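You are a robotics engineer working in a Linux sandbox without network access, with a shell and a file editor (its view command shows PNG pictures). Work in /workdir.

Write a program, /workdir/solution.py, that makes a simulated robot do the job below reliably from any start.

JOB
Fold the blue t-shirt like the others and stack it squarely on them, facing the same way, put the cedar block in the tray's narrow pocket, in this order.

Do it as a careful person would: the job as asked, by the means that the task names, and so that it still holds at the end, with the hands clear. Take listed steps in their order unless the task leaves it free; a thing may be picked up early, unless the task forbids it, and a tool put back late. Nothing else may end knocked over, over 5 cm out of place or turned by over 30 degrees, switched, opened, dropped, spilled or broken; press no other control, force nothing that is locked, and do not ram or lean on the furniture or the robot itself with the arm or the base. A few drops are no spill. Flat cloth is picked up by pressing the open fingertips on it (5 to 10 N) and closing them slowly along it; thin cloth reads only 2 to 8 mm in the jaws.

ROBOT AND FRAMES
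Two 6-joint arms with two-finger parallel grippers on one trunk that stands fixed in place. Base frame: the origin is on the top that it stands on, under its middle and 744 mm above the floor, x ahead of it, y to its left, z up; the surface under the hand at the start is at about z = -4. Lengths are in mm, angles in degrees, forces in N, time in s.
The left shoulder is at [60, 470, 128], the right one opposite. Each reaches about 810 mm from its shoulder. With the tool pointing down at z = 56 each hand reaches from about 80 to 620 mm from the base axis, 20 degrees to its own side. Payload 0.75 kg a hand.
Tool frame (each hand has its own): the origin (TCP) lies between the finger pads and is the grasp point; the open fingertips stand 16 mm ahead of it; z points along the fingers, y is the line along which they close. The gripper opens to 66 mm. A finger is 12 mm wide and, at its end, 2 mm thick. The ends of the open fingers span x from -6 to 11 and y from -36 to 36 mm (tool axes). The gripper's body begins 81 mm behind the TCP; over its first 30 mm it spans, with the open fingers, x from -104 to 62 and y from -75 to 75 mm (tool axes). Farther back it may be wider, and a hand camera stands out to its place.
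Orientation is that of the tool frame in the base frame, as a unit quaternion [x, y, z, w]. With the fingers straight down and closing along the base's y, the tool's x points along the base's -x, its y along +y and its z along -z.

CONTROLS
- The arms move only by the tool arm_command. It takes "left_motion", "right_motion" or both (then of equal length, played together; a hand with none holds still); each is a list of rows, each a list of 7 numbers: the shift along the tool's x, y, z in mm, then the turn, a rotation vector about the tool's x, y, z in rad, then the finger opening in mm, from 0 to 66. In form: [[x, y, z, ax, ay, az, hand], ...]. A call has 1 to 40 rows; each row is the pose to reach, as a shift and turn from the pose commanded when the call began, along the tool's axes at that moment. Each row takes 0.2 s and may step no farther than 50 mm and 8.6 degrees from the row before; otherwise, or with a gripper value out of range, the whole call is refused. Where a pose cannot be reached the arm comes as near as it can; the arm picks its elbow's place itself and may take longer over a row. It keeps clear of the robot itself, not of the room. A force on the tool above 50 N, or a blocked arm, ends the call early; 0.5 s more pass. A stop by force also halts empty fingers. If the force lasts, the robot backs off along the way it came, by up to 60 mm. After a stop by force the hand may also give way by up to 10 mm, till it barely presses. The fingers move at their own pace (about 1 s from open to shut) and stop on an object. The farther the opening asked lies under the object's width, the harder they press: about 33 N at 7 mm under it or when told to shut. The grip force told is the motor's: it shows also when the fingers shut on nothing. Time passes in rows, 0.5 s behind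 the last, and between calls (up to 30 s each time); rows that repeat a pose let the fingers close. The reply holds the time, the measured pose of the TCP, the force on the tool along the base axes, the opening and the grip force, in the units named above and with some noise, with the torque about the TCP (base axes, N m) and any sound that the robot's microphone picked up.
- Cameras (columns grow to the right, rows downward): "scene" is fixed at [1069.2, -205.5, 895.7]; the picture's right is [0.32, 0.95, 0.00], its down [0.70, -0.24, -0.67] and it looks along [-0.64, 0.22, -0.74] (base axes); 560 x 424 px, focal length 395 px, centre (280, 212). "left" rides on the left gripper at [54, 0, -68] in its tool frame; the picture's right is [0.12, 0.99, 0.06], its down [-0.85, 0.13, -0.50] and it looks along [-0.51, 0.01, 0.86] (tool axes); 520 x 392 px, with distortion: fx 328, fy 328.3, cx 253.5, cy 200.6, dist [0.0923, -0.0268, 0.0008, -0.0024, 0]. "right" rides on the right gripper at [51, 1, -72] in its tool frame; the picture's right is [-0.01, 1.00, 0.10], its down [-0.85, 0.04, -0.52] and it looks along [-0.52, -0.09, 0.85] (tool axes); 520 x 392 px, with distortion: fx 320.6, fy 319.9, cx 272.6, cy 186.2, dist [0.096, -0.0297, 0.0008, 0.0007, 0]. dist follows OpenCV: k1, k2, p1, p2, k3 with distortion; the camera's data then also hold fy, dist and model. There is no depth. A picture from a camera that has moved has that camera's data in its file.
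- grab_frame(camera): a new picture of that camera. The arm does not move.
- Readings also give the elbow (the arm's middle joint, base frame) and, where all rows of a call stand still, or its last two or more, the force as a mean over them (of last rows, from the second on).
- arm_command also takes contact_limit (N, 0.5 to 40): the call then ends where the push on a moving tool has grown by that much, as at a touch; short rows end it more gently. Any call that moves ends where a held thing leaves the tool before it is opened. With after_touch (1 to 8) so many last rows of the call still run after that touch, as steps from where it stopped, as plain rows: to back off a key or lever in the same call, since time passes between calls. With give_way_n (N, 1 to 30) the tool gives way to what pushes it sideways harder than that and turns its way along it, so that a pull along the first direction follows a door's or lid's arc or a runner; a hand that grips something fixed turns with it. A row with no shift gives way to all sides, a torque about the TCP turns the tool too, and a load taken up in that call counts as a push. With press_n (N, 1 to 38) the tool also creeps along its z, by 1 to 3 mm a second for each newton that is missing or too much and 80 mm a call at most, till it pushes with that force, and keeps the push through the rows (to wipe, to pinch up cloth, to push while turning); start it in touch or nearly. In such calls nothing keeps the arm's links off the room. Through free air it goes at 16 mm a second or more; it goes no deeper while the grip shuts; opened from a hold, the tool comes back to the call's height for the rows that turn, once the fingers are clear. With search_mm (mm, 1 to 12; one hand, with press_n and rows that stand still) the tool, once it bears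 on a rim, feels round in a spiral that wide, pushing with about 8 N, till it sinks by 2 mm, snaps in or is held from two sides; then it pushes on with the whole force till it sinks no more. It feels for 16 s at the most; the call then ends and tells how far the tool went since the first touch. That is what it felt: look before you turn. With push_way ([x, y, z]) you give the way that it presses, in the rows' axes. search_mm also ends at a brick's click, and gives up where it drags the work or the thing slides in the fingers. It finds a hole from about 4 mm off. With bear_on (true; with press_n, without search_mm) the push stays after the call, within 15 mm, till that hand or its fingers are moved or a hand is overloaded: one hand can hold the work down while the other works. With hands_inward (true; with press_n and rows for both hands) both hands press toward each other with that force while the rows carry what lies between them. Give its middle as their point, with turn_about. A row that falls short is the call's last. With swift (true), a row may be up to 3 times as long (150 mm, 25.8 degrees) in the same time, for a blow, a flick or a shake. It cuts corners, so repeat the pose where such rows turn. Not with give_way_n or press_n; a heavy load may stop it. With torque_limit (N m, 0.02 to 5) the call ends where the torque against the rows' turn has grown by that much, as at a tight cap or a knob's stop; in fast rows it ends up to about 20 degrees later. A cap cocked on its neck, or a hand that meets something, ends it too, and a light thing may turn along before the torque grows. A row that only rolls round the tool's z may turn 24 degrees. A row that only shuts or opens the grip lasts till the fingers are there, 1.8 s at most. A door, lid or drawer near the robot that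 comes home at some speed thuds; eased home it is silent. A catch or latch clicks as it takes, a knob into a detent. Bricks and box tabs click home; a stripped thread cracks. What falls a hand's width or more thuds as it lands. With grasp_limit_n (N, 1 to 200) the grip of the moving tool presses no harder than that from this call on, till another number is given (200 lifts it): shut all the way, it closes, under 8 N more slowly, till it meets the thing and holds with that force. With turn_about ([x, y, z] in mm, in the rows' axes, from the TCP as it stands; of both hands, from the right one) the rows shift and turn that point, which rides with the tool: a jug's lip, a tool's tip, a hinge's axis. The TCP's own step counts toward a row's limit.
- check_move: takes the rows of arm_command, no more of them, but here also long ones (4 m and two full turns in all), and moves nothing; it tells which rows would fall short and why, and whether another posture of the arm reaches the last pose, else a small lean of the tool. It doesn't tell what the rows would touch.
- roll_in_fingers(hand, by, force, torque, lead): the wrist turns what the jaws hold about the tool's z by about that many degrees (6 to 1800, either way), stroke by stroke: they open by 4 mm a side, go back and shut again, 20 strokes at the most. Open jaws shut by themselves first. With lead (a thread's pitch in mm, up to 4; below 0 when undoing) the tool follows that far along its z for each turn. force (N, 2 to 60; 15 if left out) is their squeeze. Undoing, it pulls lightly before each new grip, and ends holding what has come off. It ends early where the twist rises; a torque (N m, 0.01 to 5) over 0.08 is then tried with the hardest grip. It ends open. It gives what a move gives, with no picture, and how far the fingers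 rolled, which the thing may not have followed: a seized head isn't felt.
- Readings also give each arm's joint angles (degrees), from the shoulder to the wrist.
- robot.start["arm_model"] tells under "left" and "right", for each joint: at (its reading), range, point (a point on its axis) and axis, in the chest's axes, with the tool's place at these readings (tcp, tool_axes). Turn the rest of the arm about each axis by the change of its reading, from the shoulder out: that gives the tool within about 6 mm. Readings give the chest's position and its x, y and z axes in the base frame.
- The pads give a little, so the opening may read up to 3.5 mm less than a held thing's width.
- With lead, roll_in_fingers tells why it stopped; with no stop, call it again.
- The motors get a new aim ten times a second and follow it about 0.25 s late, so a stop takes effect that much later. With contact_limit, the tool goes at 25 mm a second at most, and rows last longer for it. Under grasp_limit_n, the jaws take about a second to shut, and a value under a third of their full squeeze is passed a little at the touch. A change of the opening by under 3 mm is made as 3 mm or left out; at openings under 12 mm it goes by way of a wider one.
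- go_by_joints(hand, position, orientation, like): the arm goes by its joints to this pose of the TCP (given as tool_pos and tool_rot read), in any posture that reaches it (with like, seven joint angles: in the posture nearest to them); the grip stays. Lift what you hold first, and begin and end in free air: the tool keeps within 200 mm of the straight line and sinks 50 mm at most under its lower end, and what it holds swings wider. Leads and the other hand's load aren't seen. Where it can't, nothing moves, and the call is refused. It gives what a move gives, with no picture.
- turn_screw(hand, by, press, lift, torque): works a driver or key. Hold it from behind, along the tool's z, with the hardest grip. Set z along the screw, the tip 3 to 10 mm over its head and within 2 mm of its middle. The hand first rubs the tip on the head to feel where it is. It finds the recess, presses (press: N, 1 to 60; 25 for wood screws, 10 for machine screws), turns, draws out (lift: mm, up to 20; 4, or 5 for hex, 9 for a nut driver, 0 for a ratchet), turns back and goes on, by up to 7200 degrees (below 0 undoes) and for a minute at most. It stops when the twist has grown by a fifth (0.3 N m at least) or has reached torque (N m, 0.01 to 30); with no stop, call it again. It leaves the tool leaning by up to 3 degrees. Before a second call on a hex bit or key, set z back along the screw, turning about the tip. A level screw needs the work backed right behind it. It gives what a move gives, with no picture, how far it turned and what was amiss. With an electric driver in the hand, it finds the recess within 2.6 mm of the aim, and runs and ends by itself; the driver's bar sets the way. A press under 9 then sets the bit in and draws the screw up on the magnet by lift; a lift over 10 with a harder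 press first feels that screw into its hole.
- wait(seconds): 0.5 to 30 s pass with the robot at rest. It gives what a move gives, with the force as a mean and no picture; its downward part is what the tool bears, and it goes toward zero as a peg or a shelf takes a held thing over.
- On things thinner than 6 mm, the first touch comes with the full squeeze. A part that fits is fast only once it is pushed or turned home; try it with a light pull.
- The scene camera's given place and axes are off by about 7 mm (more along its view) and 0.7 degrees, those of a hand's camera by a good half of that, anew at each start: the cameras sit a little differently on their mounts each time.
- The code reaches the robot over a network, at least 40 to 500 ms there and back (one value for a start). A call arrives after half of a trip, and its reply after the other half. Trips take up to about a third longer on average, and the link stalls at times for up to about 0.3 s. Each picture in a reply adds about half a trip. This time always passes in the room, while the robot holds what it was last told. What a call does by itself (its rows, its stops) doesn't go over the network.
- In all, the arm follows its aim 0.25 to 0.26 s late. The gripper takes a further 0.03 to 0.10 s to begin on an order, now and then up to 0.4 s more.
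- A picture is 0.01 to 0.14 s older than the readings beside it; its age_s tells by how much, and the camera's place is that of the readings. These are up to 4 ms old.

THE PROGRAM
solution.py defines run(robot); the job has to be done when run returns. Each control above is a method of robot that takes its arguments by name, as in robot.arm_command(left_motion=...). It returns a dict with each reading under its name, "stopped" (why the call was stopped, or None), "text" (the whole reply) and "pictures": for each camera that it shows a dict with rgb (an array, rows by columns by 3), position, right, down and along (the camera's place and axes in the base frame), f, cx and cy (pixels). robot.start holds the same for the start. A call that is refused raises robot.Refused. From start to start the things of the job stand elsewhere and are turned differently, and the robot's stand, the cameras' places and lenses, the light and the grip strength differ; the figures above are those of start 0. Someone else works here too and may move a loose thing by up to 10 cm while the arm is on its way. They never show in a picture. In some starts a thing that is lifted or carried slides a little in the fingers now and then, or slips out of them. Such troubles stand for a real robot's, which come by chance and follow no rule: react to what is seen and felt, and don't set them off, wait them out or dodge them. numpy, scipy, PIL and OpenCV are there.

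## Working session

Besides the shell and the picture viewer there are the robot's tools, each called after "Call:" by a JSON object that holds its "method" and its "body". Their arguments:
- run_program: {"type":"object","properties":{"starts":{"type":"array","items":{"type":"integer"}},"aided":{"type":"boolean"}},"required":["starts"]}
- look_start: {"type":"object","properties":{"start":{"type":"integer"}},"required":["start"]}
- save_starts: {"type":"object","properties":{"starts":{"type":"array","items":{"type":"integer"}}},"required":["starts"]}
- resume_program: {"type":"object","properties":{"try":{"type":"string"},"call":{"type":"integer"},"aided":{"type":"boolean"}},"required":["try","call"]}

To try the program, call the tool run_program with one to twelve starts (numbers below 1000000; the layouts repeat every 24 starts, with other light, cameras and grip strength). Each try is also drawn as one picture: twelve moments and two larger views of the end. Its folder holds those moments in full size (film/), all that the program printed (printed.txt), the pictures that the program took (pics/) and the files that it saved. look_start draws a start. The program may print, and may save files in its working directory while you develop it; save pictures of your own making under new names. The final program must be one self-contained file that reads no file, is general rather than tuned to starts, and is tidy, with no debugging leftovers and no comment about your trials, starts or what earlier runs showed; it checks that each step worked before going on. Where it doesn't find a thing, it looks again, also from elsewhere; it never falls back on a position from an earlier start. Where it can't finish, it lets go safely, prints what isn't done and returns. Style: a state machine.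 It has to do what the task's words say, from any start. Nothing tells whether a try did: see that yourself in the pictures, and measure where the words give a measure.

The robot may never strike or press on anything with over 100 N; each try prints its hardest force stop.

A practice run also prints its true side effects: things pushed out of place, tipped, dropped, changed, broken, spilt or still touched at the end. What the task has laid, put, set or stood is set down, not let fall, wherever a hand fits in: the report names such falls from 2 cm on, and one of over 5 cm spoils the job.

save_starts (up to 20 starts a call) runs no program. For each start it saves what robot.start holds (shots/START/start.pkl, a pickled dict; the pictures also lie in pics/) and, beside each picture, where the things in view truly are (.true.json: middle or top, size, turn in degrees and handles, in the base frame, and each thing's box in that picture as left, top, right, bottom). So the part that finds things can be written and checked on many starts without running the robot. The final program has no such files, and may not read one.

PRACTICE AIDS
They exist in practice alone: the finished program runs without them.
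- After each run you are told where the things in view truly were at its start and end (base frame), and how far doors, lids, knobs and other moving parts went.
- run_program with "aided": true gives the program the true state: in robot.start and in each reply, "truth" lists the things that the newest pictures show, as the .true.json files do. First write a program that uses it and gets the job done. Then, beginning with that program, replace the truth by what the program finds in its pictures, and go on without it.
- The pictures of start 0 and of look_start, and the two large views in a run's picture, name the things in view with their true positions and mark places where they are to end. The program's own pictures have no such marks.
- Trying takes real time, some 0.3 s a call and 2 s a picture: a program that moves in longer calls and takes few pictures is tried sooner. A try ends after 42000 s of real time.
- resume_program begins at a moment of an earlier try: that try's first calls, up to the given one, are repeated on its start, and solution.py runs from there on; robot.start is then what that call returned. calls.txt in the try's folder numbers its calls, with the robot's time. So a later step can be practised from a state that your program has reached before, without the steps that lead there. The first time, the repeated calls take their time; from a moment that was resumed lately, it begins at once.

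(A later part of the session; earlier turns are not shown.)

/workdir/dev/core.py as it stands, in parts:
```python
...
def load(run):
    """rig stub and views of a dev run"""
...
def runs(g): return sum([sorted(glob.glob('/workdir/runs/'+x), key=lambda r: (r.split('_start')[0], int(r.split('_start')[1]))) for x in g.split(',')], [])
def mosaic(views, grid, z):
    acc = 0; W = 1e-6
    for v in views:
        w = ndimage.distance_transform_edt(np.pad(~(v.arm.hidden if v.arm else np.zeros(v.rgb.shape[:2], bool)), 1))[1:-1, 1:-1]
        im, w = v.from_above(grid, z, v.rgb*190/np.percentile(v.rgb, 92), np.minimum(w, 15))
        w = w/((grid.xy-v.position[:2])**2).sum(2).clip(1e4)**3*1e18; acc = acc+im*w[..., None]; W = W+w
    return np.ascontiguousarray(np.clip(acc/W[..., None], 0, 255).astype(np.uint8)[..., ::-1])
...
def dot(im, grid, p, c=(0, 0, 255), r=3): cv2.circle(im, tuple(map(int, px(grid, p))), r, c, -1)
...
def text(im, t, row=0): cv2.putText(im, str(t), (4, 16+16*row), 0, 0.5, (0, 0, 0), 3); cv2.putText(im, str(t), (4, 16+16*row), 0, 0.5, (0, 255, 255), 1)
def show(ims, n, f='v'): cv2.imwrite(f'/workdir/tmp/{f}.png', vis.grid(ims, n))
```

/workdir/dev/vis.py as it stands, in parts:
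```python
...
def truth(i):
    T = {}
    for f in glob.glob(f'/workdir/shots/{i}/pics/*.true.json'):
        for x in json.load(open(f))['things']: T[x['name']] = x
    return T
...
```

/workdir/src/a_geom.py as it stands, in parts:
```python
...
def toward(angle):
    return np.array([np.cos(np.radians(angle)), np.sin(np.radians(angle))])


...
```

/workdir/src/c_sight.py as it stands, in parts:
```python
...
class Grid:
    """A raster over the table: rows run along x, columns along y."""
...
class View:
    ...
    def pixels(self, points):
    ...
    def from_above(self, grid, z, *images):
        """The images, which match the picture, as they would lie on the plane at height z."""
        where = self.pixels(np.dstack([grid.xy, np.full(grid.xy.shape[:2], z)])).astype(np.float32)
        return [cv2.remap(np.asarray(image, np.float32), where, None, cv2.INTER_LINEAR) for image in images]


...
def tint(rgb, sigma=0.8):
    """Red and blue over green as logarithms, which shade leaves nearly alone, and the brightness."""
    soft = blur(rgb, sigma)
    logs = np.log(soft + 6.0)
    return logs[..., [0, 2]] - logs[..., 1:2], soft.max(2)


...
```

```bash
cd /workdir && cat dev/build.py dev/steps.py dev/x5.py dev/x6.py dev/core.py; cat dev/harness.py 2>/dev/null
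```

```text
#!/usr/bin/env python3
"""build.py experiment [run mark]"""
import sys,glob,pickle,base64,os
os.chdir('/workdir')
if not os.path.exists('tmp/starts.pkl'):
    pickle.dump({round(float(pickle.load(open(f,'rb'))['pictures']['scene']['position'][0]),1):int(f.split('/')[1]) for f in glob.glob('shots/*/start.pkl')},open('tmp/starts.pkl','wb'))
out=''.join(open(f).read() for f in sorted(glob.glob('src/[a-y]_*.py')))+open('dev/harness.py').read()
out+=f"STARTS = {pickle.load(open('tmp/starts.pkl','rb'))}\n"
if len(sys.argv)>2:
    run=glob.glob('runs/'+sys.argv[2])[0]; m=pickle.load(open(run+'/log.pkl','rb'))['marks'][sys.argv[3]]
    out+=f"RESUME = pickle.loads(base64.b64decode({base64.b64encode(pickle.dumps(m))!r}))\n"; print('resume',run,m['n'])
else: out+="RESUME = None\n"
for e in sys.argv[1].split(','): out+=open(f'dev/{e}.py').read()
open('solution.py','w').write(out); compile(out,'solution.py','exec')
GAUGE_POSES = [((330, 200, 260), -90, (0, 0)), ((220, 80, 150), -120, (0, 0)), ((260, -60, 200), -70, (0, 0)),
               ((300, 30, 140), -55, (20, 10)), ((400, 20, 140), -30, (0, 0)), ((220, 200, 200), -20, (20, -25)),
               ((330, 60, 250), 20, (-15, 0)), ((420, 230, 200), 30, (-25, -25)), ((240, 100, 160), 60, (15, -10)),
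               ((380, 120, 150), 95, (0, -25))]
def gauge(rig, T):
    for h in SIDES: rig.swing(h, own_side(rig, h, (330, 440, 260), -20))
    rig.look('scene')
    views = []
    for h in SIDES:
        for p in GAUGE_POSES:
            rig.move({h: [own_side(rig, h, *p)]}, pace=46, trim=False); views.append(rig.look(h))
        rest(rig, h)
    log('cal', calibrate(rig, views), rig.table, rig.left.error, rig.right.error)
def shirt(T):
    t = T.thing('blue'); log('    truth', np.array(t['own_corners']+[t['neck']]).astype(int).tolist(), t['top_z'], t['lies_open'])
    return [np.array(p[:2]) for p in t['own_corners']]+[np.array(t['neck'][:2])]
_shift_seen = shift_seen
def shift_seen(*a):
    s = _shift_seen(*a); log('    shift', s); return s
def run(robot):
    T = Tap(robot); rig = Rig(T); T.attach(rig)
    try:
        for step in STEPS:
            T.mark(step.__name__); step(rig, T)
        T.mark('end')
    except Exception: log(traceback.format_exc()); print(traceback.format_exc()[-200:])
    finally: T.save()
def drag(rig, T):
    c = np.array([t for t in T.start['truth'] if 'blue' in t['name']][0]['centre'][:2])
    o = find_shirt(rig, look_round(rig, 'left', c, 250, (70, -10, -70)))
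    near = o.rim[o.rim[:, 1] < o.middle[1]]; p = near[np.linalg.norm(near-o.middle, axis=1).argmax()]; u = o.inward(p)
    pinch(rig, o, {'left': (p+u*12, heading(-u)-25)})
    p = rig.left.pose; end = Pose(rig.spot((340, -40), 36), -90.0, 0.0)
    rig.move({'left': [p.shifted(z=36), end, end.shifted(z=-28), end.shifted(z=-28).but(grip=40.0), end.shifted(z=100).but(grip=40.0)]})
    T.o = find_shirt(rig, look_from_both_sides(rig, (370, 130))); shirt(T)
def spread(rig, T):
    o = T.o; a = o.farthest(heading(np.array([340, -40])-o.middle)); b = o.farthest(heading(o.middle-a)-25)
    ua, ub = o.inward(a), o.inward(b)
    pinch(rig, o, {'right': (a+ua*14, heading(ua)), 'left': (b+ub*17, heading(ub)+35)})
    P = lambda x, z, A=-6: (np.array([x, 150.]), z, A)
    carry(rig, [P(380, 190, 0), P(300, 385, 0), P(170, 385), P(130, 375), P(130, 375), P(130, 375), P(160, 330), P(310, 170), P(430, 60), P(470, 14)], 440)
    T.o = find_shirt(rig, look_from_both_sides(rig, (320, 130))); shirt(T)
def relay(rig, T):
    if T.number() % 2: return
    B = Body(T.o, 0); log('body', B.width, B.angle, B.waviness)
    pinch(rig, T.o, {h: (B.corners[h]+B.along*10-SIGN[h]*B.across*15, B.angle-90*SIGN[h]) for h in SIDES})
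    P = lambda s, z: (np.array([140, 140])+toward(-10)*s, z, -10)
    carry(rig, [P(120, 170), P(250, 430), P(430, 450), P(430, 450), P(430, 450), P(430, 450), P(400, 405), P(100, 90), P(0, 12)], hand_span(rig)+4)
    T.o = find_shirt(rig, look_from_both_sides(rig, (320, 110))); shirt(T)
def halve(rig, T):
    B = Body(T.o, 0); e = B.sides(212); log('body', B.width, B.angle, B.waviness, length(e['left']-e['right']))
    pinch(rig, T.o, {h: (e[h]-SIGN[h]*B.across*15, B.angle-90*SIGN[h]) for h in SIDES})
    P = lambda s, z: (np.array([230, 210])+toward(-45)*s, z, -45)
    carry(rig, [(B.point(212), 270, B.angle), P(300, 270), P(300, 265), P(300, 260), P(300, 260), P(275, 235), P(60, 45), P(0, 12)], hand_span(rig)+4)
    T.o = find_shirt(rig, look_from_both_sides(rig, (320, 130))); shirt(T)
def tray(T):
    t = T.thing('bamboo'); g = T.thing('green'); log('    tray', t and (t['centre'], t['yaw'], t['tilt']), g and (g['centre'], g['corners']))
    return np.array(t['centre'][:2]), wrap(t['yaw']-90), t['size']
def slide(rig, T):
    g = [t for t in T.start['truth']+T.truth if 'pocket' in t['name']]
    c = np.array(g[0]['top'][:2])+toward(g[0]['yaw']-90)*120 if g else np.array([430., -370])
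    rig.move({'right': [Pose(rig.spot(c-[110, 0], 330), 0, 66.0)]}, pace=46); rig.look('right')
    d = np.array([330., -240])
    for _ in range(2):
        c, A, size = tray(T)
        if length(c-d) < 20 and abs(A-90) < 8: break
        rel, w0, w1 = np.array([-size[1]/2+4, 0]), 30.0, 0.0
        P = lambda c, A, z, w: Pose(rig.spot(c+toward(A)*rel[0]+toward(A+90)*rel[1], z), A-90, w)
        rig.move({'right': [P(c, A, 110, w0), P(c, A, 30, w0)]})
        rig.move({'right': [P(c, A, 7, w0), P(c, A, 7, w1)]}, pace=15)
        rig.move({'right': [P(c+(d-c)*s, A*(1-s)+90*min(1, s*1.15), 8, w1) for s in np.linspace(0.05, 1, 20)]}, pace=25)
        rig.move({'right': [P(d, 90, 8, w0), P(d, 90, 110, w0)]})
        look_round(rig, 'right', d, 300, (0, 90))
def stack(rig, T):
    rig.look('right'); d, W, size = tray(T); g = np.array(T.thing('green')['centre'][:2])
    o = find_shirt(rig, look_from_both_sides(rig, (320, 130))); n = shirt(T)[-1]; k = T.number()//2
    B = Body(o, -45); log('body', B.width, B.angle, B.waviness, (n-B.origin)@B.along, (n-B.origin)@B.across)
    u = unit(n-B.origin); v = left_of(u)
    fold = B.point(15, -78); sh = n-v*87-u*26; A = heading(sh-fold); dy = (180, 90)[T.number() % 3 == 0]
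    pinch(rig, o, {'left': (fold, A), 'right': (sh+(u*14 if dy == 90 else 0), A+dy)}, 40.0, 18, 8.0)
    half = hand_span(rig)/2+1; log('half', half)
    def pts(c, A, sl, zl, sr, zr, lean=0, grip=0.0):
        u = toward(A); v = left_of(u)
        return [Pose(rig.spot(c-u*half+v*sl, zl), A, grip, v*lean+u*18), Pose(rig.spot(c+u*half+v*sr, zr), A+dy, grip, v*lean-u*18)]
    def go(P): rig.move({'left': [p[0] for p in P], 'right': [p[1] for p in P]}, trim=False, pace=44)
    H = 42; W -= 180; c = g-toward(W)*(98-half)
    Q = lambda sl, zl, sr, zr, *a: pts(c, W, sl, zl+H, sr, zr+H, *a)
    go([pts((fold+sh)/2, A, 30, 120, 30, 120), pts((fold+sh)/2, A, 60, 360, 60, 360), Q(-70, 340, -70, 345)]); rig.look('scene'); shirt(T)
    go([Q(160, 105, 180, 120) if k % 2 else Q(132, 135, 152, 150)]); rig.look('scene'); shirt(T)
    go([Q(30, 100, 25, 115, 5), Q(-45, 50, -55, 58, 10), Q(-72, 18, -82, 18, 12), Q(-72, 22, -82, 22, 12, 24.0), Q(-81, 90, -88, 90, 10, 24.0)])
    rest(rig, 'left'); look_round(rig, 'right', g, 300, (90, 45, 0, -50)); rig.look('scene'); shirt(T); tray(T)
STEPS = [gauge, drag, spread, relay, halve, slide, stack]
SCAN_POSES = [((250, 400, 350), 0, (0, 0)), ((430, 400, 350), 0, (15, 0)), ((380, 420, 350), 90, (0, 0)), ((380, 230, 350), 90, (0, 0))]
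ALL = {}
def keep(T): ALL.update({t['name']: t for t in T.truth})
def scan(rig, T):
    ALL.update({t['name']: t for t in T.start['truth']})
    for p in SCAN_POSES:
        rig.move({h: [own_side(rig, h, *p)] for h in SIDES})
        for h in SIDES: rig.look(h); keep(T)
def tray(rig, T):
    look_round(rig, 'right', np.array(ALL['folded green t-shirt']['centre'][:2])-[30, 0], 300, (-80, 0, 90))
def block(rig, T):
    c = np.array(ALL['cedar block']['centre'][:2]); A = heading(c-shoulder('left')[:2])
    for yaw in (A+70, A, A-70):
        rig.move({'left': [Pose(rig.spot(c-20*toward(yaw), 130), yaw, WIDE)]}); rig.look('left')
STEPS = [gauge, scan, tray, block]
import glob
for f in sorted(glob.glob('/workdir/src/[a-y]_*.py')): exec(compile(open(f).read(), f, 'exec'))
import pickle, types, os, sys
sys.path.insert(0, '/workdir/dev'); import vis
np.set_printoptions(precision=1, suppress=True, linewidth=190)
def load(run):
    """rig stub and views of a dev run"""
    L = pickle.load(open(run+'/log.pkl', 'rb')); arms = {}
    for h in SIDES:
        a = arms[h] = Arm.__new__(Arm); a.side = h; a.hidden = False
        for m in L['marks'].values(): a.hidden = m['arms'][h].get('hidden', False); a.wood = m['arms'][h].get('wood')
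        if a.wood is None and L['views']: a.wood = np.median([tint(v['picture']['rgb'])[0][20:130,160:360] for v in L['views'] if v['camera'] == h and v['label'] == 'gauge'],axis=(0,1,2))
        G = [v['picture']['rgb'].max(2) for v in L['views'] if v['camera'] == h and v['label'] == 'gauge']
        if G and a.hidden is False: b = blur(np.percentile(G, 80, axis=0), 1.0); a.hidden = grown(b < .5*np.percentile(b, 80), 5)
    V = []
    for v in L['views']:
        a = arms.get(v['camera'])
        if a: vars(a).update(v['arm'])
        w = View(v['picture'], a); w.label, w.n, w.camera, w.truth = v['label'], v['n'], v['camera'], {t['name']: t for t in v['truth'] or []}; V.append(w)
    rig = Rig.__new__(Rig); rig.arms = arms; rig.left, rig.right = arms.values(); rig.table = L['views'][-1]['table'] if V else 0
    return rig, V, L
def runs(g): return sum([sorted(glob.glob('/workdir/runs/'+x), key=lambda r: (r.split('_start')[0], int(r.split('_start')[1]))) for x in g.split(',')], [])
def mosaic(views, grid, z):
    acc = 0; W = 1e-6
    for v in views:
        w = ndimage.distance_transform_edt(np.pad(~(v.arm.hidden if v.arm else np.zeros(v.rgb.shape[:2], bool)), 1))[1:-1, 1:-1]
        im, w = v.from_above(grid, z, v.rgb*190/np.percentile(v.rgb, 92), np.minimum(w, 15))
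        w = w/((grid.xy-v.position[:2])**2).sum(2).clip(1e4)**3*1e18; acc = acc+im*w[..., None]; W = W+w
    return np.ascontiguousarray(np.clip(acc/W[..., None], 0, 255).astype(np.uint8)[..., ::-1])
def px(grid, p): return np.round(grid.index(np.asarray(p)[..., :2])[..., ::-1]).astype(np.int32)
def dot(im, grid, p, c=(0, 0, 255), r=3): cv2.circle(im, tuple(map(int, px(grid, p))), r, c, -1)
def line(im, grid, P, c=(0, 255, 255), closed=True): cv2.polylines(im, [px(grid, P)], closed, c)
def text(im, t, row=0): cv2.putText(im, str(t), (4, 16+16*row), 0, 0.5, (0, 0, 0), 3); cv2.putText(im, str(t), (4, 16+16*row), 0, 0.5, (0, 255, 255), 1)
def show(ims, n, f='v'): cv2.imwrite(f'/workdir/tmp/{f}.png', vis.grid(ims, n))
import time, pickle, traceback, base64
np.set_printoptions(precision=1, suppress=True, linewidth=200)
_LOG = open('dev.txt', 'w')
def log(*a): print(*a, file=_LOG, flush=True)
class Tap:
    def __init__(s, robot):
        s.r = robot; s.start = robot.start; s.Refused = robot.Refused; s.n = RESUME['n'] if RESUME else 0
        s.t0 = time.time(); s.rig = None; s.truth = robot.start.get('truth'); s.marks = {}; s.views = []; s.calls = []; s.label = ''
    def _state(s):
        return dict(n=s.n, table=s.rig.table, arms={h: dict(hidden=a.hidden, wood=a.wood, error=a.error, slip=a.slip, command=a.command, aim=a.aim, pose=dict(vars(a.pose))) for h, a in s.rig.arms.items()})
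    def grab_frame(s, camera):
        rep = s.r.grab_frame(camera=camera); s.n += 1; s.truth = rep.get('truth') or s.truth
        a = s.rig.arms.get(camera)
        s.views.append(dict(n=s.n, label=s.label, camera=camera, picture=rep['pictures'][camera], truth=rep.get('truth'), table=s.rig.table, arm=a and dict(tcp=a.tcp, axes=a.axes, joints=a.joints, error=a.error, opening=a.opening)))
        return rep
    def arm_command(s, **kw):
        rep = s.r.arm_command(**kw); s.n += 1
        s.calls.append((s.n, s.label, kw, {k: v for k, v in rep.items() if k != 'pictures'}))
        log(f"[{s.n}] {s.label} rows={len(kw.get('left_motion') or kw.get('right_motion'))} t={rep['time']} real={time.time()-s.t0:.0f}", {k: v for k, v in kw.items() if 'motion' not in k} or '', rep['stopped'] or '', [l for l in rep['text'].split('\n') if l.split(':')[0] not in rep] or '')
        for h, a in s.rig.arms.items():
            if h+'_motion' in kw:
                a.read(rep); log(f"    {h[0]} {a.tip} d={a.tip-a.pose.tip} yaw={a.pose.yaw:.0f} lean={np.round(a.pose.lean)} F={rep[h+'_wrist_force']} w={a.opening} g={a.squeeze}")
        return rep
    def __getattr__(s, name):
        def call(**kw):
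            rep = getattr(s.r, name)(**kw); s.n += 1; log(f'[{s.n}] {name}', kw, rep.get('stopped')); return rep
        return call
    def attach(s, rig):
        s.rig = rig
        if RESUME:
            rig.table = RESUME['table']
            for h, d in RESUME['arms'].items():
                vars(rig.arms[h]).update(d); rig.arms[h].pose = Pose(**d['pose'])
    def mark(s, name, **extra):
        s.label = name; k = name
        while k in s.marks: k += '+'
        s.marks[k] = dict(s._state(), name=name, extra=extra, start=s.number()); log('==', k, s.n)
    def thing(s, key):
        for t in s.truth or []:
            if key in t['name']: return t
    def number(s):
        return RESUME['start'] if RESUME else STARTS.get(round(s.start['pictures']['scene']['position'][0], 1))
    def save(s):
        pickle.dump(dict(marks=s.marks, views=s.views, calls=s.calls), open('log.pkl', 'wb'))
```

```bash
cd /workdir && cat dev/fake.py dev/sheet.py dev/tops.py dev/piles.py dev/crops.py dev/vis.py; ls runs | tail -40; python3 - <<'E'
import sys; sys.path.insert(0,'dev')
from core import *
rig,V,L=load(runs('017*')[0])
print([(v.label,v.camera) for v in V])
for k,t in V[0].truth.items(): print(t)
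E
```

```text
"""dry run of solution.py against an ideal arm"""
import sys,pickle,os,numpy as np
from scipy.spatial.transform import Rotation as Rot
os.makedirs('/workdir/tmp/dry',exist_ok=True); os.chdir('/workdir/tmp/dry')
sys.path.insert(0,'/workdir'); import solution as S
class Fake:
    class Refused(Exception): pass
    def __init__(s,n):
        sys.path.insert(0,'/workdir/dev'); import vis
        s.start=pickle.load(open(f'/workdir/shots/{n}/start.pkl','rb')); s.start['truth']=list(vis.truth(n).values()); s.cur=dict(s.start)
    def grab_frame(s,camera): return s.start
    def go_by_joints(s,hand,position,orientation,like):
        s.cur[hand+'_tool_pos']=position; s.cur[hand+'_tool_rot']=orientation; return dict(s.cur)
    def arm_command(s,**kw):
        for h in('left','right'):
            rows=kw.get(h+'_motion')
            if not rows: continue
            p=np.array(s.cur[h+'_tool_pos']); R=Rot.from_quat(s.cur[h+'_tool_rot']); prev=np.zeros(7)
            for r in np.array(rows):
                assert np.linalg.norm(r[:3]-prev[:3])<=50 and np.degrees((Rot.from_rotvec(prev[3:6]).inv()*Rot.from_rotvec(r[3:6])).magnitude())<=8.6; prev=r
                q=S.joints_of(h,p+R.apply(r[:3]),(R*Rot.from_rotvec(r[3:6])).as_matrix())
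                if abs(q[5])>172 or abs(q[3])>100 or q[4]<10 or q[1]>69: print('limit',h,np.round(q),np.round(p+R.apply(r[:3])))
            s.cur[h+'_tool_pos']=p+R.apply(r[:3]); s.cur[h+'_tool_rot']=(R*Rot.from_rotvec(r[3:6])).as_quat(); s.cur[h+'_grip_width']=max(r[6],3); n=len(rows)
        s.cur['time']=round(s.cur['time']+.5+.2*n,1)
        return dict(s.cur)
S.calibrate=lambda *a:0
if os.path.exists("/workdir/tmp/mock.py"): exec(open("/workdir/tmp/mock.py").read())
for n in sys.argv[1:]: print(n); S.run(Fake(int(n)))
"""sheet.py runglob cams slice scale [columns]"""
import sys,glob,cv2,os
sys.path.insert(0,'/workdir/dev')
from vis import grid
ims=[]; sc=float(sys.argv[4]) if len(sys.argv)>4 else 1
for run in sum([sorted(glob.glob('/workdir/runs/'+g)) for g in sys.argv[1].split(',')],[]):
    fs=[f for f in sorted(glob.glob(run+"/pics/*.png")) if "/000_" not in f]
    if sys.argv[2]!='all': fs=[f for f in fs if any(c in os.path.basename(f) for c in sys.argv[2].split(','))]
    try: fs=eval('fs['+sys.argv[3]+']') if ':' in sys.argv[3] else [fs[int(i)] for i in sys.argv[3].split(',')]
    except IndexError: continue
    for f in fs:
        im=cv2.resize(cv2.imread(f),None,fx=sc,fy=sc,interpolation=cv2.INTER_AREA if sc<1 else cv2.INTER_CUBIC); cv2.putText(im,run.split('start')[-1]+' '+os.path.basename(f)[:-4],(4,16),0,0.5,(0,255,255),1); ims.append(im)
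cv2.imwrite('/workdir/tmp/v.png',grid(ims,int(sys.argv[5]) if len(sys.argv)>5 else min(len(ims),max(1,int(1700/(560*sc))))))
"""tops.py runs labels cell columns"""
from core import *
ims=[]; cell=float(sys.argv[3])
for run in runs(sys.argv[1]):
    rig,V,L=load(run)
    for lab in sys.argv[2].split(','):
        W=[v for v in V if v.label==lab.rstrip('<') and v.arm]
        W=W[:3] if lab.endswith('<') else W[-4:]
        if not W: continue
        try: o=find_shirt(rig,W)
        except Trouble: continue
        c=(o.points.min(0)+o.points.max(0))/2; R=float(sys.argv[5]) if len(sys.argv)>5 else 260
        g=Grid(c-R,c+R,cell); im=mosaic(W,g,rig.table+4); line(im,g,o.rim)
        t=W[-1].truth.get('blue whale t-shirt')
        if t:
            for p in t['own_corners']+[t['neck']]: dot(im,g,p,r=2)
        text(im,run.split('start')[1]+' '+lab); ims.append(im)
show(ims,int(sys.argv[4]))
"""piles.py runs label: last views over the pile"""
from core import *
ims=[]
for run in runs(sys.argv[1]):
    rig,V,L=load(run)
    W=[v for v in V if v.label==sys.argv[2] and v.arm][-4:]
    if len(W)<4: continue
    T={}
    for v in V: T.update(v.truth)
    t=T['folded green t-shirt']; c=np.array(t['centre'][:2]); g=Grid(c-190,c+190,1.2)
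    im=mosaic(W[:1],g,rig.table+52)
    for p in t['corners']: dot(im,g,p,(0,255,0),2)
    for p in T['blue whale t-shirt']['own_corners']: dot(im,g,p,r=2)
    text(im,run.split('start')[1]); ims.append(im)
show(ims,5)
"""crops.py runs labels [size] [columns] [slice]: scene pictures cropped round the shirt"""
from core import *
ims=[]; S=int(sys.argv[3]) if len(sys.argv)>3 else 280
for run in runs(sys.argv[1]):
    rig,V,L=load(run); W=[v for v in V if v.label in sys.argv[2].split(',') and not v.arm]
    if len(sys.argv)>5: W=[W[int(i)] for i in sys.argv[5].split(',') if int(i)<len(W)]
    for v in W:
        t=v.truth.get('blue whale t-shirt'); c=np.array(t['centre']) if t else np.array([330,50,50.])
        u=v.pixels(c); r=290*v.lens[0,0]/length(c-v.position); k=S/2/r
        im=cv2.warpAffine(v.rgb[...,::-1].astype(np.uint8),np.array([[k,0,S/2-k*u[0]],[0,k,S/2-k*u[1]]]),(S,S),flags=cv2.INTER_CUBIC)
        text(im,f"{run.split('start')[1]} {v.label} {v.n}"); ims.append(im)
show(ims,int(sys.argv[4]) if len(sys.argv)>4 else 1700//S)
import numpy as np, cv2, pickle, json, glob
def project(cam, P):
    d = np.asarray(P, float) - np.asarray(cam['position'])
    z = d @ np.asarray(cam['along']); x = d @ np.asarray(cam['right']) / z; y = d @ np.asarray(cam['down']) / z
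    bad = z <= 1
    if 'dist' in cam:
        k1, k2, p1, p2, k3 = cam['dist']; r2 = x*x+y*y
        bad = bad | (r2 > 1.6)
        g = 1+k1*r2+k2*r2*r2+k3*r2**3
        x, y = x*g+2*p1*x*y+p2*(r2+2*x*x), y*g+p1*(r2+2*y*y)+2*p2*x*y
    uv = np.stack([cam['cx']+cam['f']*x, cam['cy']+cam.get('fy', cam['f'])*y], -1)
    uv[bad] = -1e4
    return uv
def top(cam, z, x0, x1, y0, y1, res):
    xs = np.arange(x0, x1, res); ys = np.arange(y0, y1, res)
    X, Y = np.meshgrid(xs, ys, indexing='ij')
    uv = project(cam, np.stack([X, Y, np.full_like(X, z, dtype=float)], -1)).astype(np.float32)
    return cv2.remap(np.ascontiguousarray(cam['rgb'][..., ::-1]), uv[..., 0]-.5, uv[..., 1]-.5, cv2.INTER_CUBIC)
def truth(i):
    T = {}
    for f in glob.glob(f'/workdir/shots/{i}/pics/*.true.json'):
        for x in json.load(open(f))['things']: T[x['name']] = x
    return T
def grid(ims, n):
    h = max(i.shape[0] for i in ims); w = max(i.shape[1] for i in ims)
    ims = [cv2.copyMakeBorder(i, 0, h-i.shape[0], 0, w-i.shape[1], cv2.BORDER_CONSTANT) for i in ims]
    while len(ims) % n: ims.append(np.zeros_like(ims[0]))
    return np.vstack([np.hstack(ims[k:k+n]) for k in range(0, len(ims), n)])
013_start4
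013_start7
014_start0
014_start1
014_start13
014_start23
014_start5
014_start9
015_start0
015_start1
015_start13
015_start14
015_start2
015_start20
015_start21
015_start3
015_start4
015_start7
016_start0
016_start1
016_start13
016_start14
016_start2
016_start20
016_start21
016_start3
016_start4
016_start7
017_start24
017_start29
017_start30
017_start32
017_start33
017_start34
017_start35
017_start36
017_start39
017_start40
017_start42
017_start47
[('gauge', 'scene'), ('gauge', 'left'), ('gauge', 'left'), ('gauge', 'left'), ('gauge', 'left'), ('gauge', 'left'), ('gauge', 'left'), ('gauge', 'left'), ('gauge', 'left'), ('gauge', 'left'), ('gauge', 'left'), ('gauge', 'right'), ('gauge', 'right'), ('gauge', 'right'), ('gauge', 'right'), ('gauge', 'right'), ('gauge', 'right'), ('gauge', 'right'), ('gauge', 'right'), ('gauge', 'right'), ('gauge', 'right'), ('scan', 'left'), ('scan', 'right'), ('scan', 'left'), ('scan', 'right'), ('scan', 'left'), ('scan', 'right'), ('scan', 'left'), ('scan', 'right'), ('tray', 'right'), ('tray', 'right'), ('tray', 'right'), ('block', 'left'), ('block', 'left'), ('block', 'left')]
{'name': 'blue whale t-shirt', 'centre': [613.0, 427.0, 26.0], 'corners': [[708.0, 471.0, -3.0], [519.0, 508.0, 14.0], [524.0, 409.0, 70.0], [679.0, 319.0, -3.0]], 'top_z': 96.0, 'own_corners': [[581.0, 417.0, 4.0], [606.0, 409.0, -3.0], [667.0, 338.0, -3.0], [591.0, 528.0, -3.0]], 'lies_open': 0.21, 'neck': [658.0, 442.0, -3.0]}
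{'name': 'cedar block', 'centre': [403.0, 456.0, 7.0], 'size': [42.0, 31.0, 23.0], 'yaw': -170.0, 'tilt': 0, 'foot_top_z': [-4.0, 19.0]}
{'name': "tray's narrow pocket", 'top': [443.0, -392.0, 1.0], 'size': [223.0, 56.0], 'yaw': 113.0}
{'name': 'bamboo wardrobe tray', 'centre': [557.0, -343.0, 4.0], 'size': [239.0, 319.0, 16.0], 'yaw': 113.0, 'tilt': 0, 'foot_top_z': [-4.0, 11.0]}
{'name': 'folded green t-shirt', 'centre': [608.0, -343.0, 30.0], 'corners': [[741.0, -351.0, 26.0], [676.0, -228.0, 30.0], [488.0, -300.0, 37.0], [572.0, -466.0, 32.0]], 'top_z': 41.0}
{'name': 'folded yellow t-shirt', 'centre': [590.0, -328.0, 10.0], 'corners': [[719.0, -347.0, 12.0], [666.0, -220.0, 12.0], [475.0, -276.0, 17.0], [545.0, -445.0, 17.0]], 'top_z': 21.0}
```

View /workdir/start0/pics/000_scene.png

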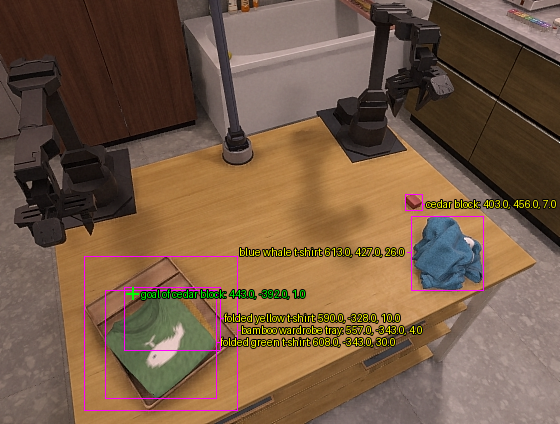

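```bash
cd /workdir && cat > tmp/p1.py <<'E'
import sys; sys.path.insert(0,'dev')
from core import *
ims=[]
for run in runs('017*'):
    rig,V,L=load(run); W=[v for v in V if v.label=='scan']
    g=Grid((0,-760),(850,760),2.6); im=mosaic(W,g,rig.table+10); text(im,run.split('start')[1]); ims.append(im)
show(ims,3)
E
python3 tmp/p1.py
```

```text
(no output)
```

View /workdir/tmp/v.png

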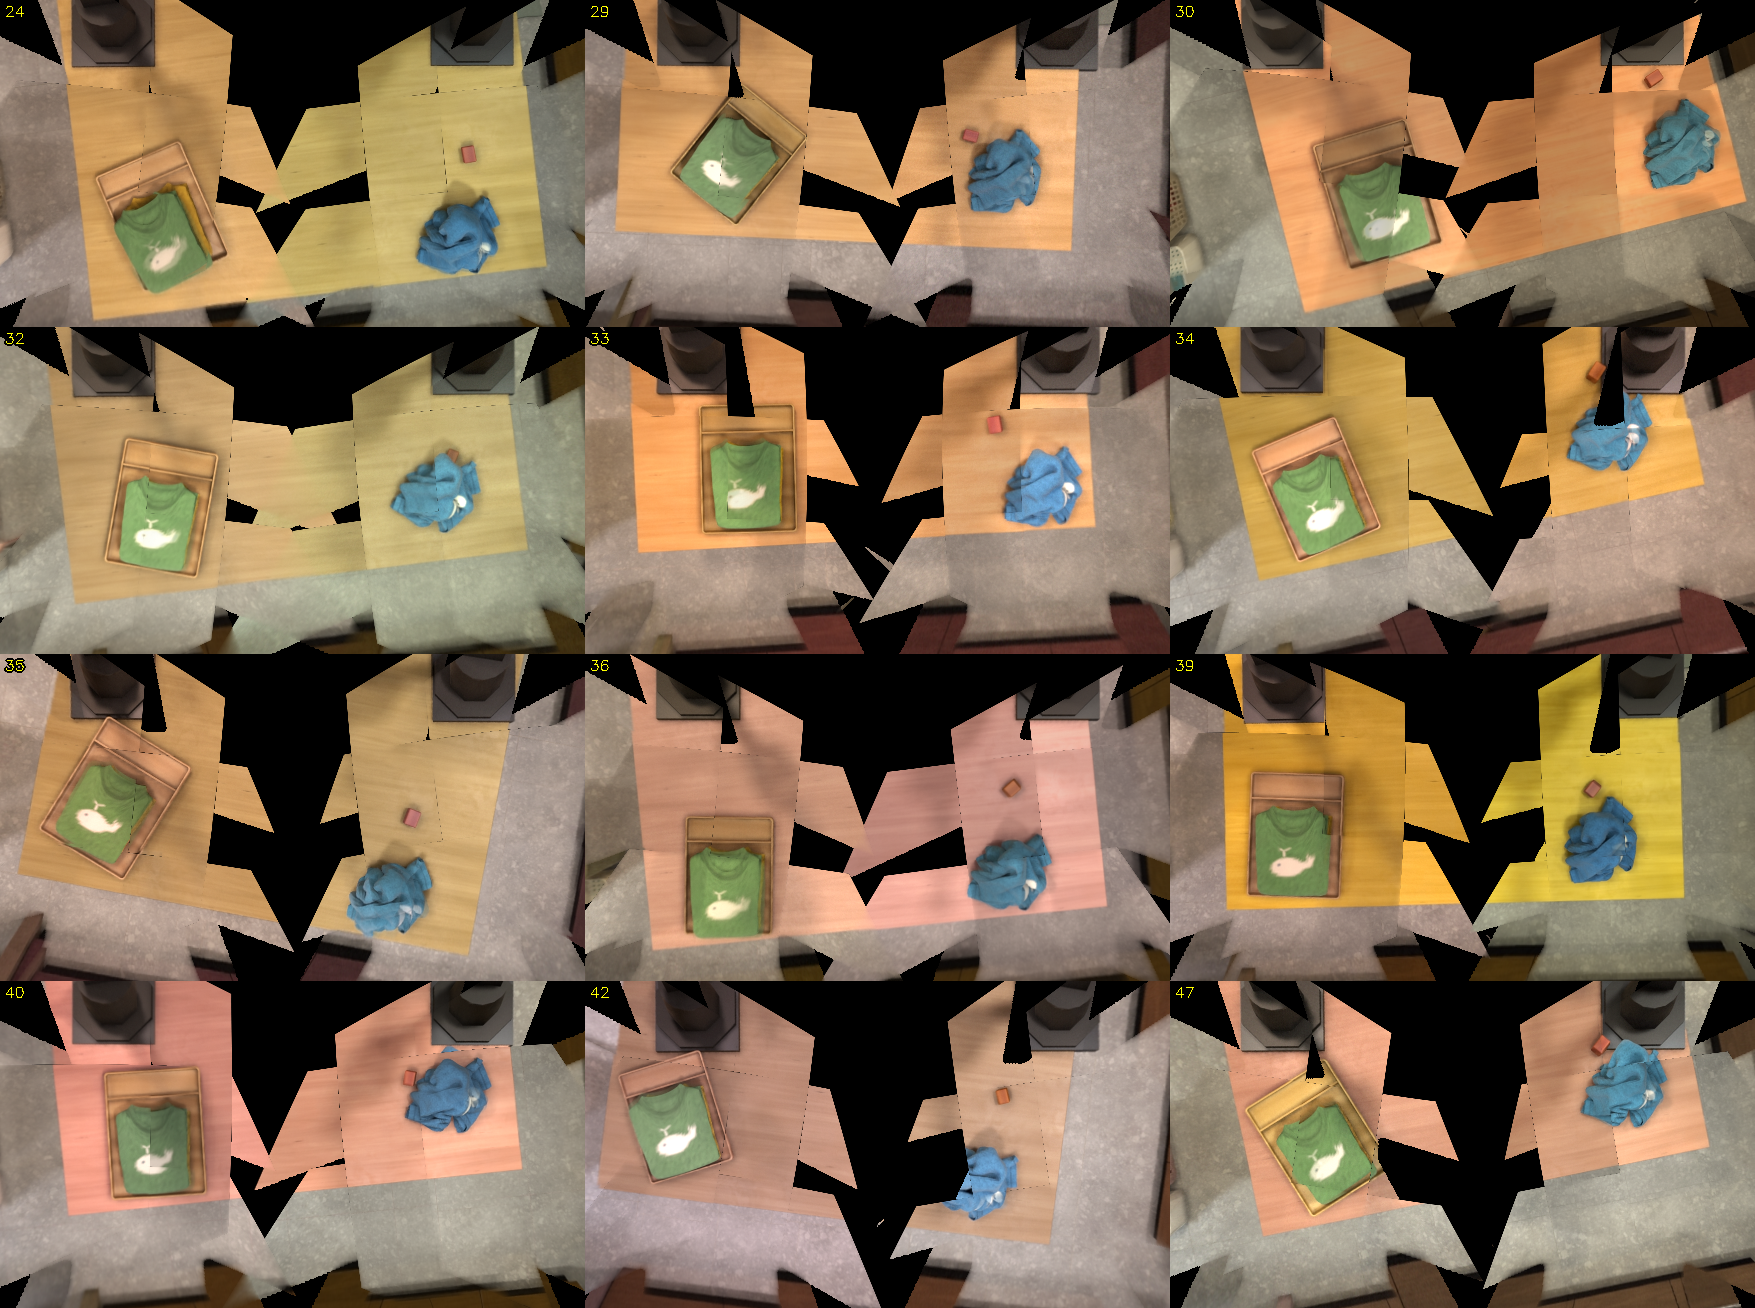

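```bash
cd /workdir && cat > tmp/p2.py <<'E'
import sys; sys.path.insert(0,'dev')
from core import *
np.set_printoptions(precision=2)
ims=[]
for run in runs('017*'):
    rig,V,L=load(run); W=[v for v in V if v.label=='block']
    T={}
    for v in V: T.update(v.truth)
    b=T['cedar block']; top=np.array(b['centre'][:2]+[b['foot_top_z'][1]])
    v=W[1]; u=v.pixels(top).astype(int); c,br=tint(v.rgb,2)
    print(run[-2:],b['centre'],b['size'],b['tilt'],b['foot_top_z'],round(rig.table,1),'block',c[u[1],u[0]],br[u[1],u[0]].round(),'wood',v.arm.wood,np.median(br).round(),'diff',c[u[1],u[0]]-v.arm.wood)
    for v in W:
        g=Grid(top[:2]-70,top[:2]+70,0.75); im=np.ascontiguousarray(np.clip(v.from_above(g,top[2],v.rgb)[0],0,255).astype(np.uint8)[...,::-1])
        s=sorted(b['size']); 
        P=[top[:2]+toward(b['yaw'])*i*b['size'][0]/2+toward(b['yaw']+90)*j*b['size'][1]/2 for i,j in((1,1),(1,-1),(-1,-1),(-1,1))]
        for p in P: dot(im,g,p,(0,255,0),1)
        text(im,run[-2:]); ims.append(im)
show(ims,9)
import collections
for i in range(24):
    try: b=vis.truth(i)['cedar block']; print(i,b['size'],b['tilt'],b['foot_top_z'],end=' | ')
    except Exception as e: print(i,'none',end=' | ')
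E
python3 tmp/p2.py
```

```text
24 [403.0, 456.0, 7.0] [42.0, 31.0, 23.0] 0 [-4.0, 19.0] -3.1 block [ 0.45 -0.13] 151.0 wood [ 0.12 -0.52] 162.0 diff [0.32 0.38]
29 [347.0, 244.0, 9.0] [37.0, 28.0, 20.0] 0 [-1.0, 19.0] -0.7 block [ 0.65 -0.05] 146.0 wood [ 0.3 -0.4] 133.0 diff [0.35 0.35]
30 [208.0, 496.0, 7.0] [39.0, 29.0, 21.0] 0 [-3.0, 18.0] -4.0 block [ 0.56 -0.34] 160.0 wood [ 0.42 -0.51] 172.0 diff [0.15 0.17]
32 [335.0, 411.0, 5.0] [37.0, 28.0, 20.0] 0 [-5.0, 15.0] -4.6 block [ 0.45 -0.41] 91.0 wood [ 0.11 -0.41] 133.0 diff [0.34 0.  ]
33 [249.0, 303.0, 5.0] [43.0, 32.0, 24.0] 0 [-7.0, 16.0] -4.0 block [ 0.68 -0.11] 211.0 wood [ 0.33 -0.42] 188.0 diff [0.35 0.31]
34 [118.0, 346.0, 1.0] [41.0, 31.0, 23.0] 0 [-10.0, 13.0] -9.1 block [ 0.62 -0.6 ] 155.0 wood [ 0.31 -0.7 ] 185.0 diff [0.31 0.11]
35 [421.0, 310.0, 4.0] [43.0, 32.0, 23.0] 0 [-8.0, 15.0] -7.3 block [ 0.48 -0.02] 123.0 wood [ 0.2  -0.39] 131.0 diff [0.29 0.37]
36 [349.0, 348.0, 2.0] [40.0, 30.0, 22.0] 0 [-9.0, 13.0] -8.0 block [ 0.49 -0.31] 202.0 wood [ 0.33 -0.1 ] 194.0 diff [ 0.15 -0.21]
39 [354.0, 332.0, 9.0] [38.0, 28.0, 21.0] 0 [-2.0, 19.0] -1.2 block [ 0.47 -0.17] 137.0 wood [ 0.15 -1.06] 116.0 diff [0.32 0.89]
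40 [257.0, 307.0, 8.0] [37.0, 28.0, 20.0] 0 [-2.0, 18.0] -1.4 block [ 0.63 -0.16] 165.0 wood [ 0.35 -0.21] 127.0 diff [0.28 0.04]
42 [290.0, 323.0, 1.0] [38.0, 28.0, 21.0] 0 [-9.0, 12.0] -8.3 block [ 0.5  -0.35] 129.0 wood [ 0.22 -0.2 ] 126.0 diff [ 0.28 -0.15]
47 [162.0, 358.0, 3.0] [41.0, 30.0, 22.0] 0 [-8.0, 14.0] -8.9 block [ 0.57 -0.25] 166.0 wood [ 0.3  -0.25] 126.0 diff [0.27 0.  ]
0 [42.0, 31.0, 23.0] 0 [-4.0, 19.0] | 1 [42.0, 32.0, 23.0] 0 [-6.0, 18.0] | 2 [37.0, 28.0, 20.0] 0 [-5.0, 16.0] | 3 [39.0, 29.0, 22.0] 0 [-8.0, 13.0] | 4 [39.0, 29.0, 22.0] 0 [-3.0, 18.0] | 5 [37.0, 28.0, 20.0] 0 [-1.0, 19.0] | 6 [39.0, 29.0, 21.0] 0 [-3.0, 18.0] | 7 [37.0, 28.0, 21.0] 0 [-3.0, 18.0] | 8 [37.0, 28.0, 20.0] 0 [-5.0, 15.0] | 9 [43.0, 32.0, 24.0] 0 [-7.0, 16.0] | 10 [41.0, 31.0, 23.0] 0 [-10.0, 13.0] | 11 [43.0, 32.0, 23.0] 0 [-8.0, 15.0] | 12 [40.0, 30.0, 22.0] 0 [-9.0, 13.0] | 13 [40.0, 30.0, 22.0] 0 [-6.0, 16.0] | 14 [42.0, 31.0, 23.0] 0 [-8.0, 15.0] | 15 [38.0, 28.0, 21.0] 0 [-2.0, 19.0] | 16 [37.0, 28.0, 20.0] 0 [-2.0, 18.0] | 17 [39.0, 29.0, 21.0] 0 [0.0, 21.0] | 18 [38.0, 28.0, 21.0] 0 [-9.0, 12.0] | 19 [37.0, 28.0, 21.0] 0 [-2.0, 19.0] | 20 [39.0, 30.0, 22.0] 0 [-2.0, 20.0] | 21 [41.0, 31.0, 23.0] 0 [-4.0, 18.0] | 22 [41.0, 31.0, 22.0] 0 [-5.0, 17.0] | 23 [41.0, 30.0, 22.0] 0 [-8.0, 14.0] | 
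```

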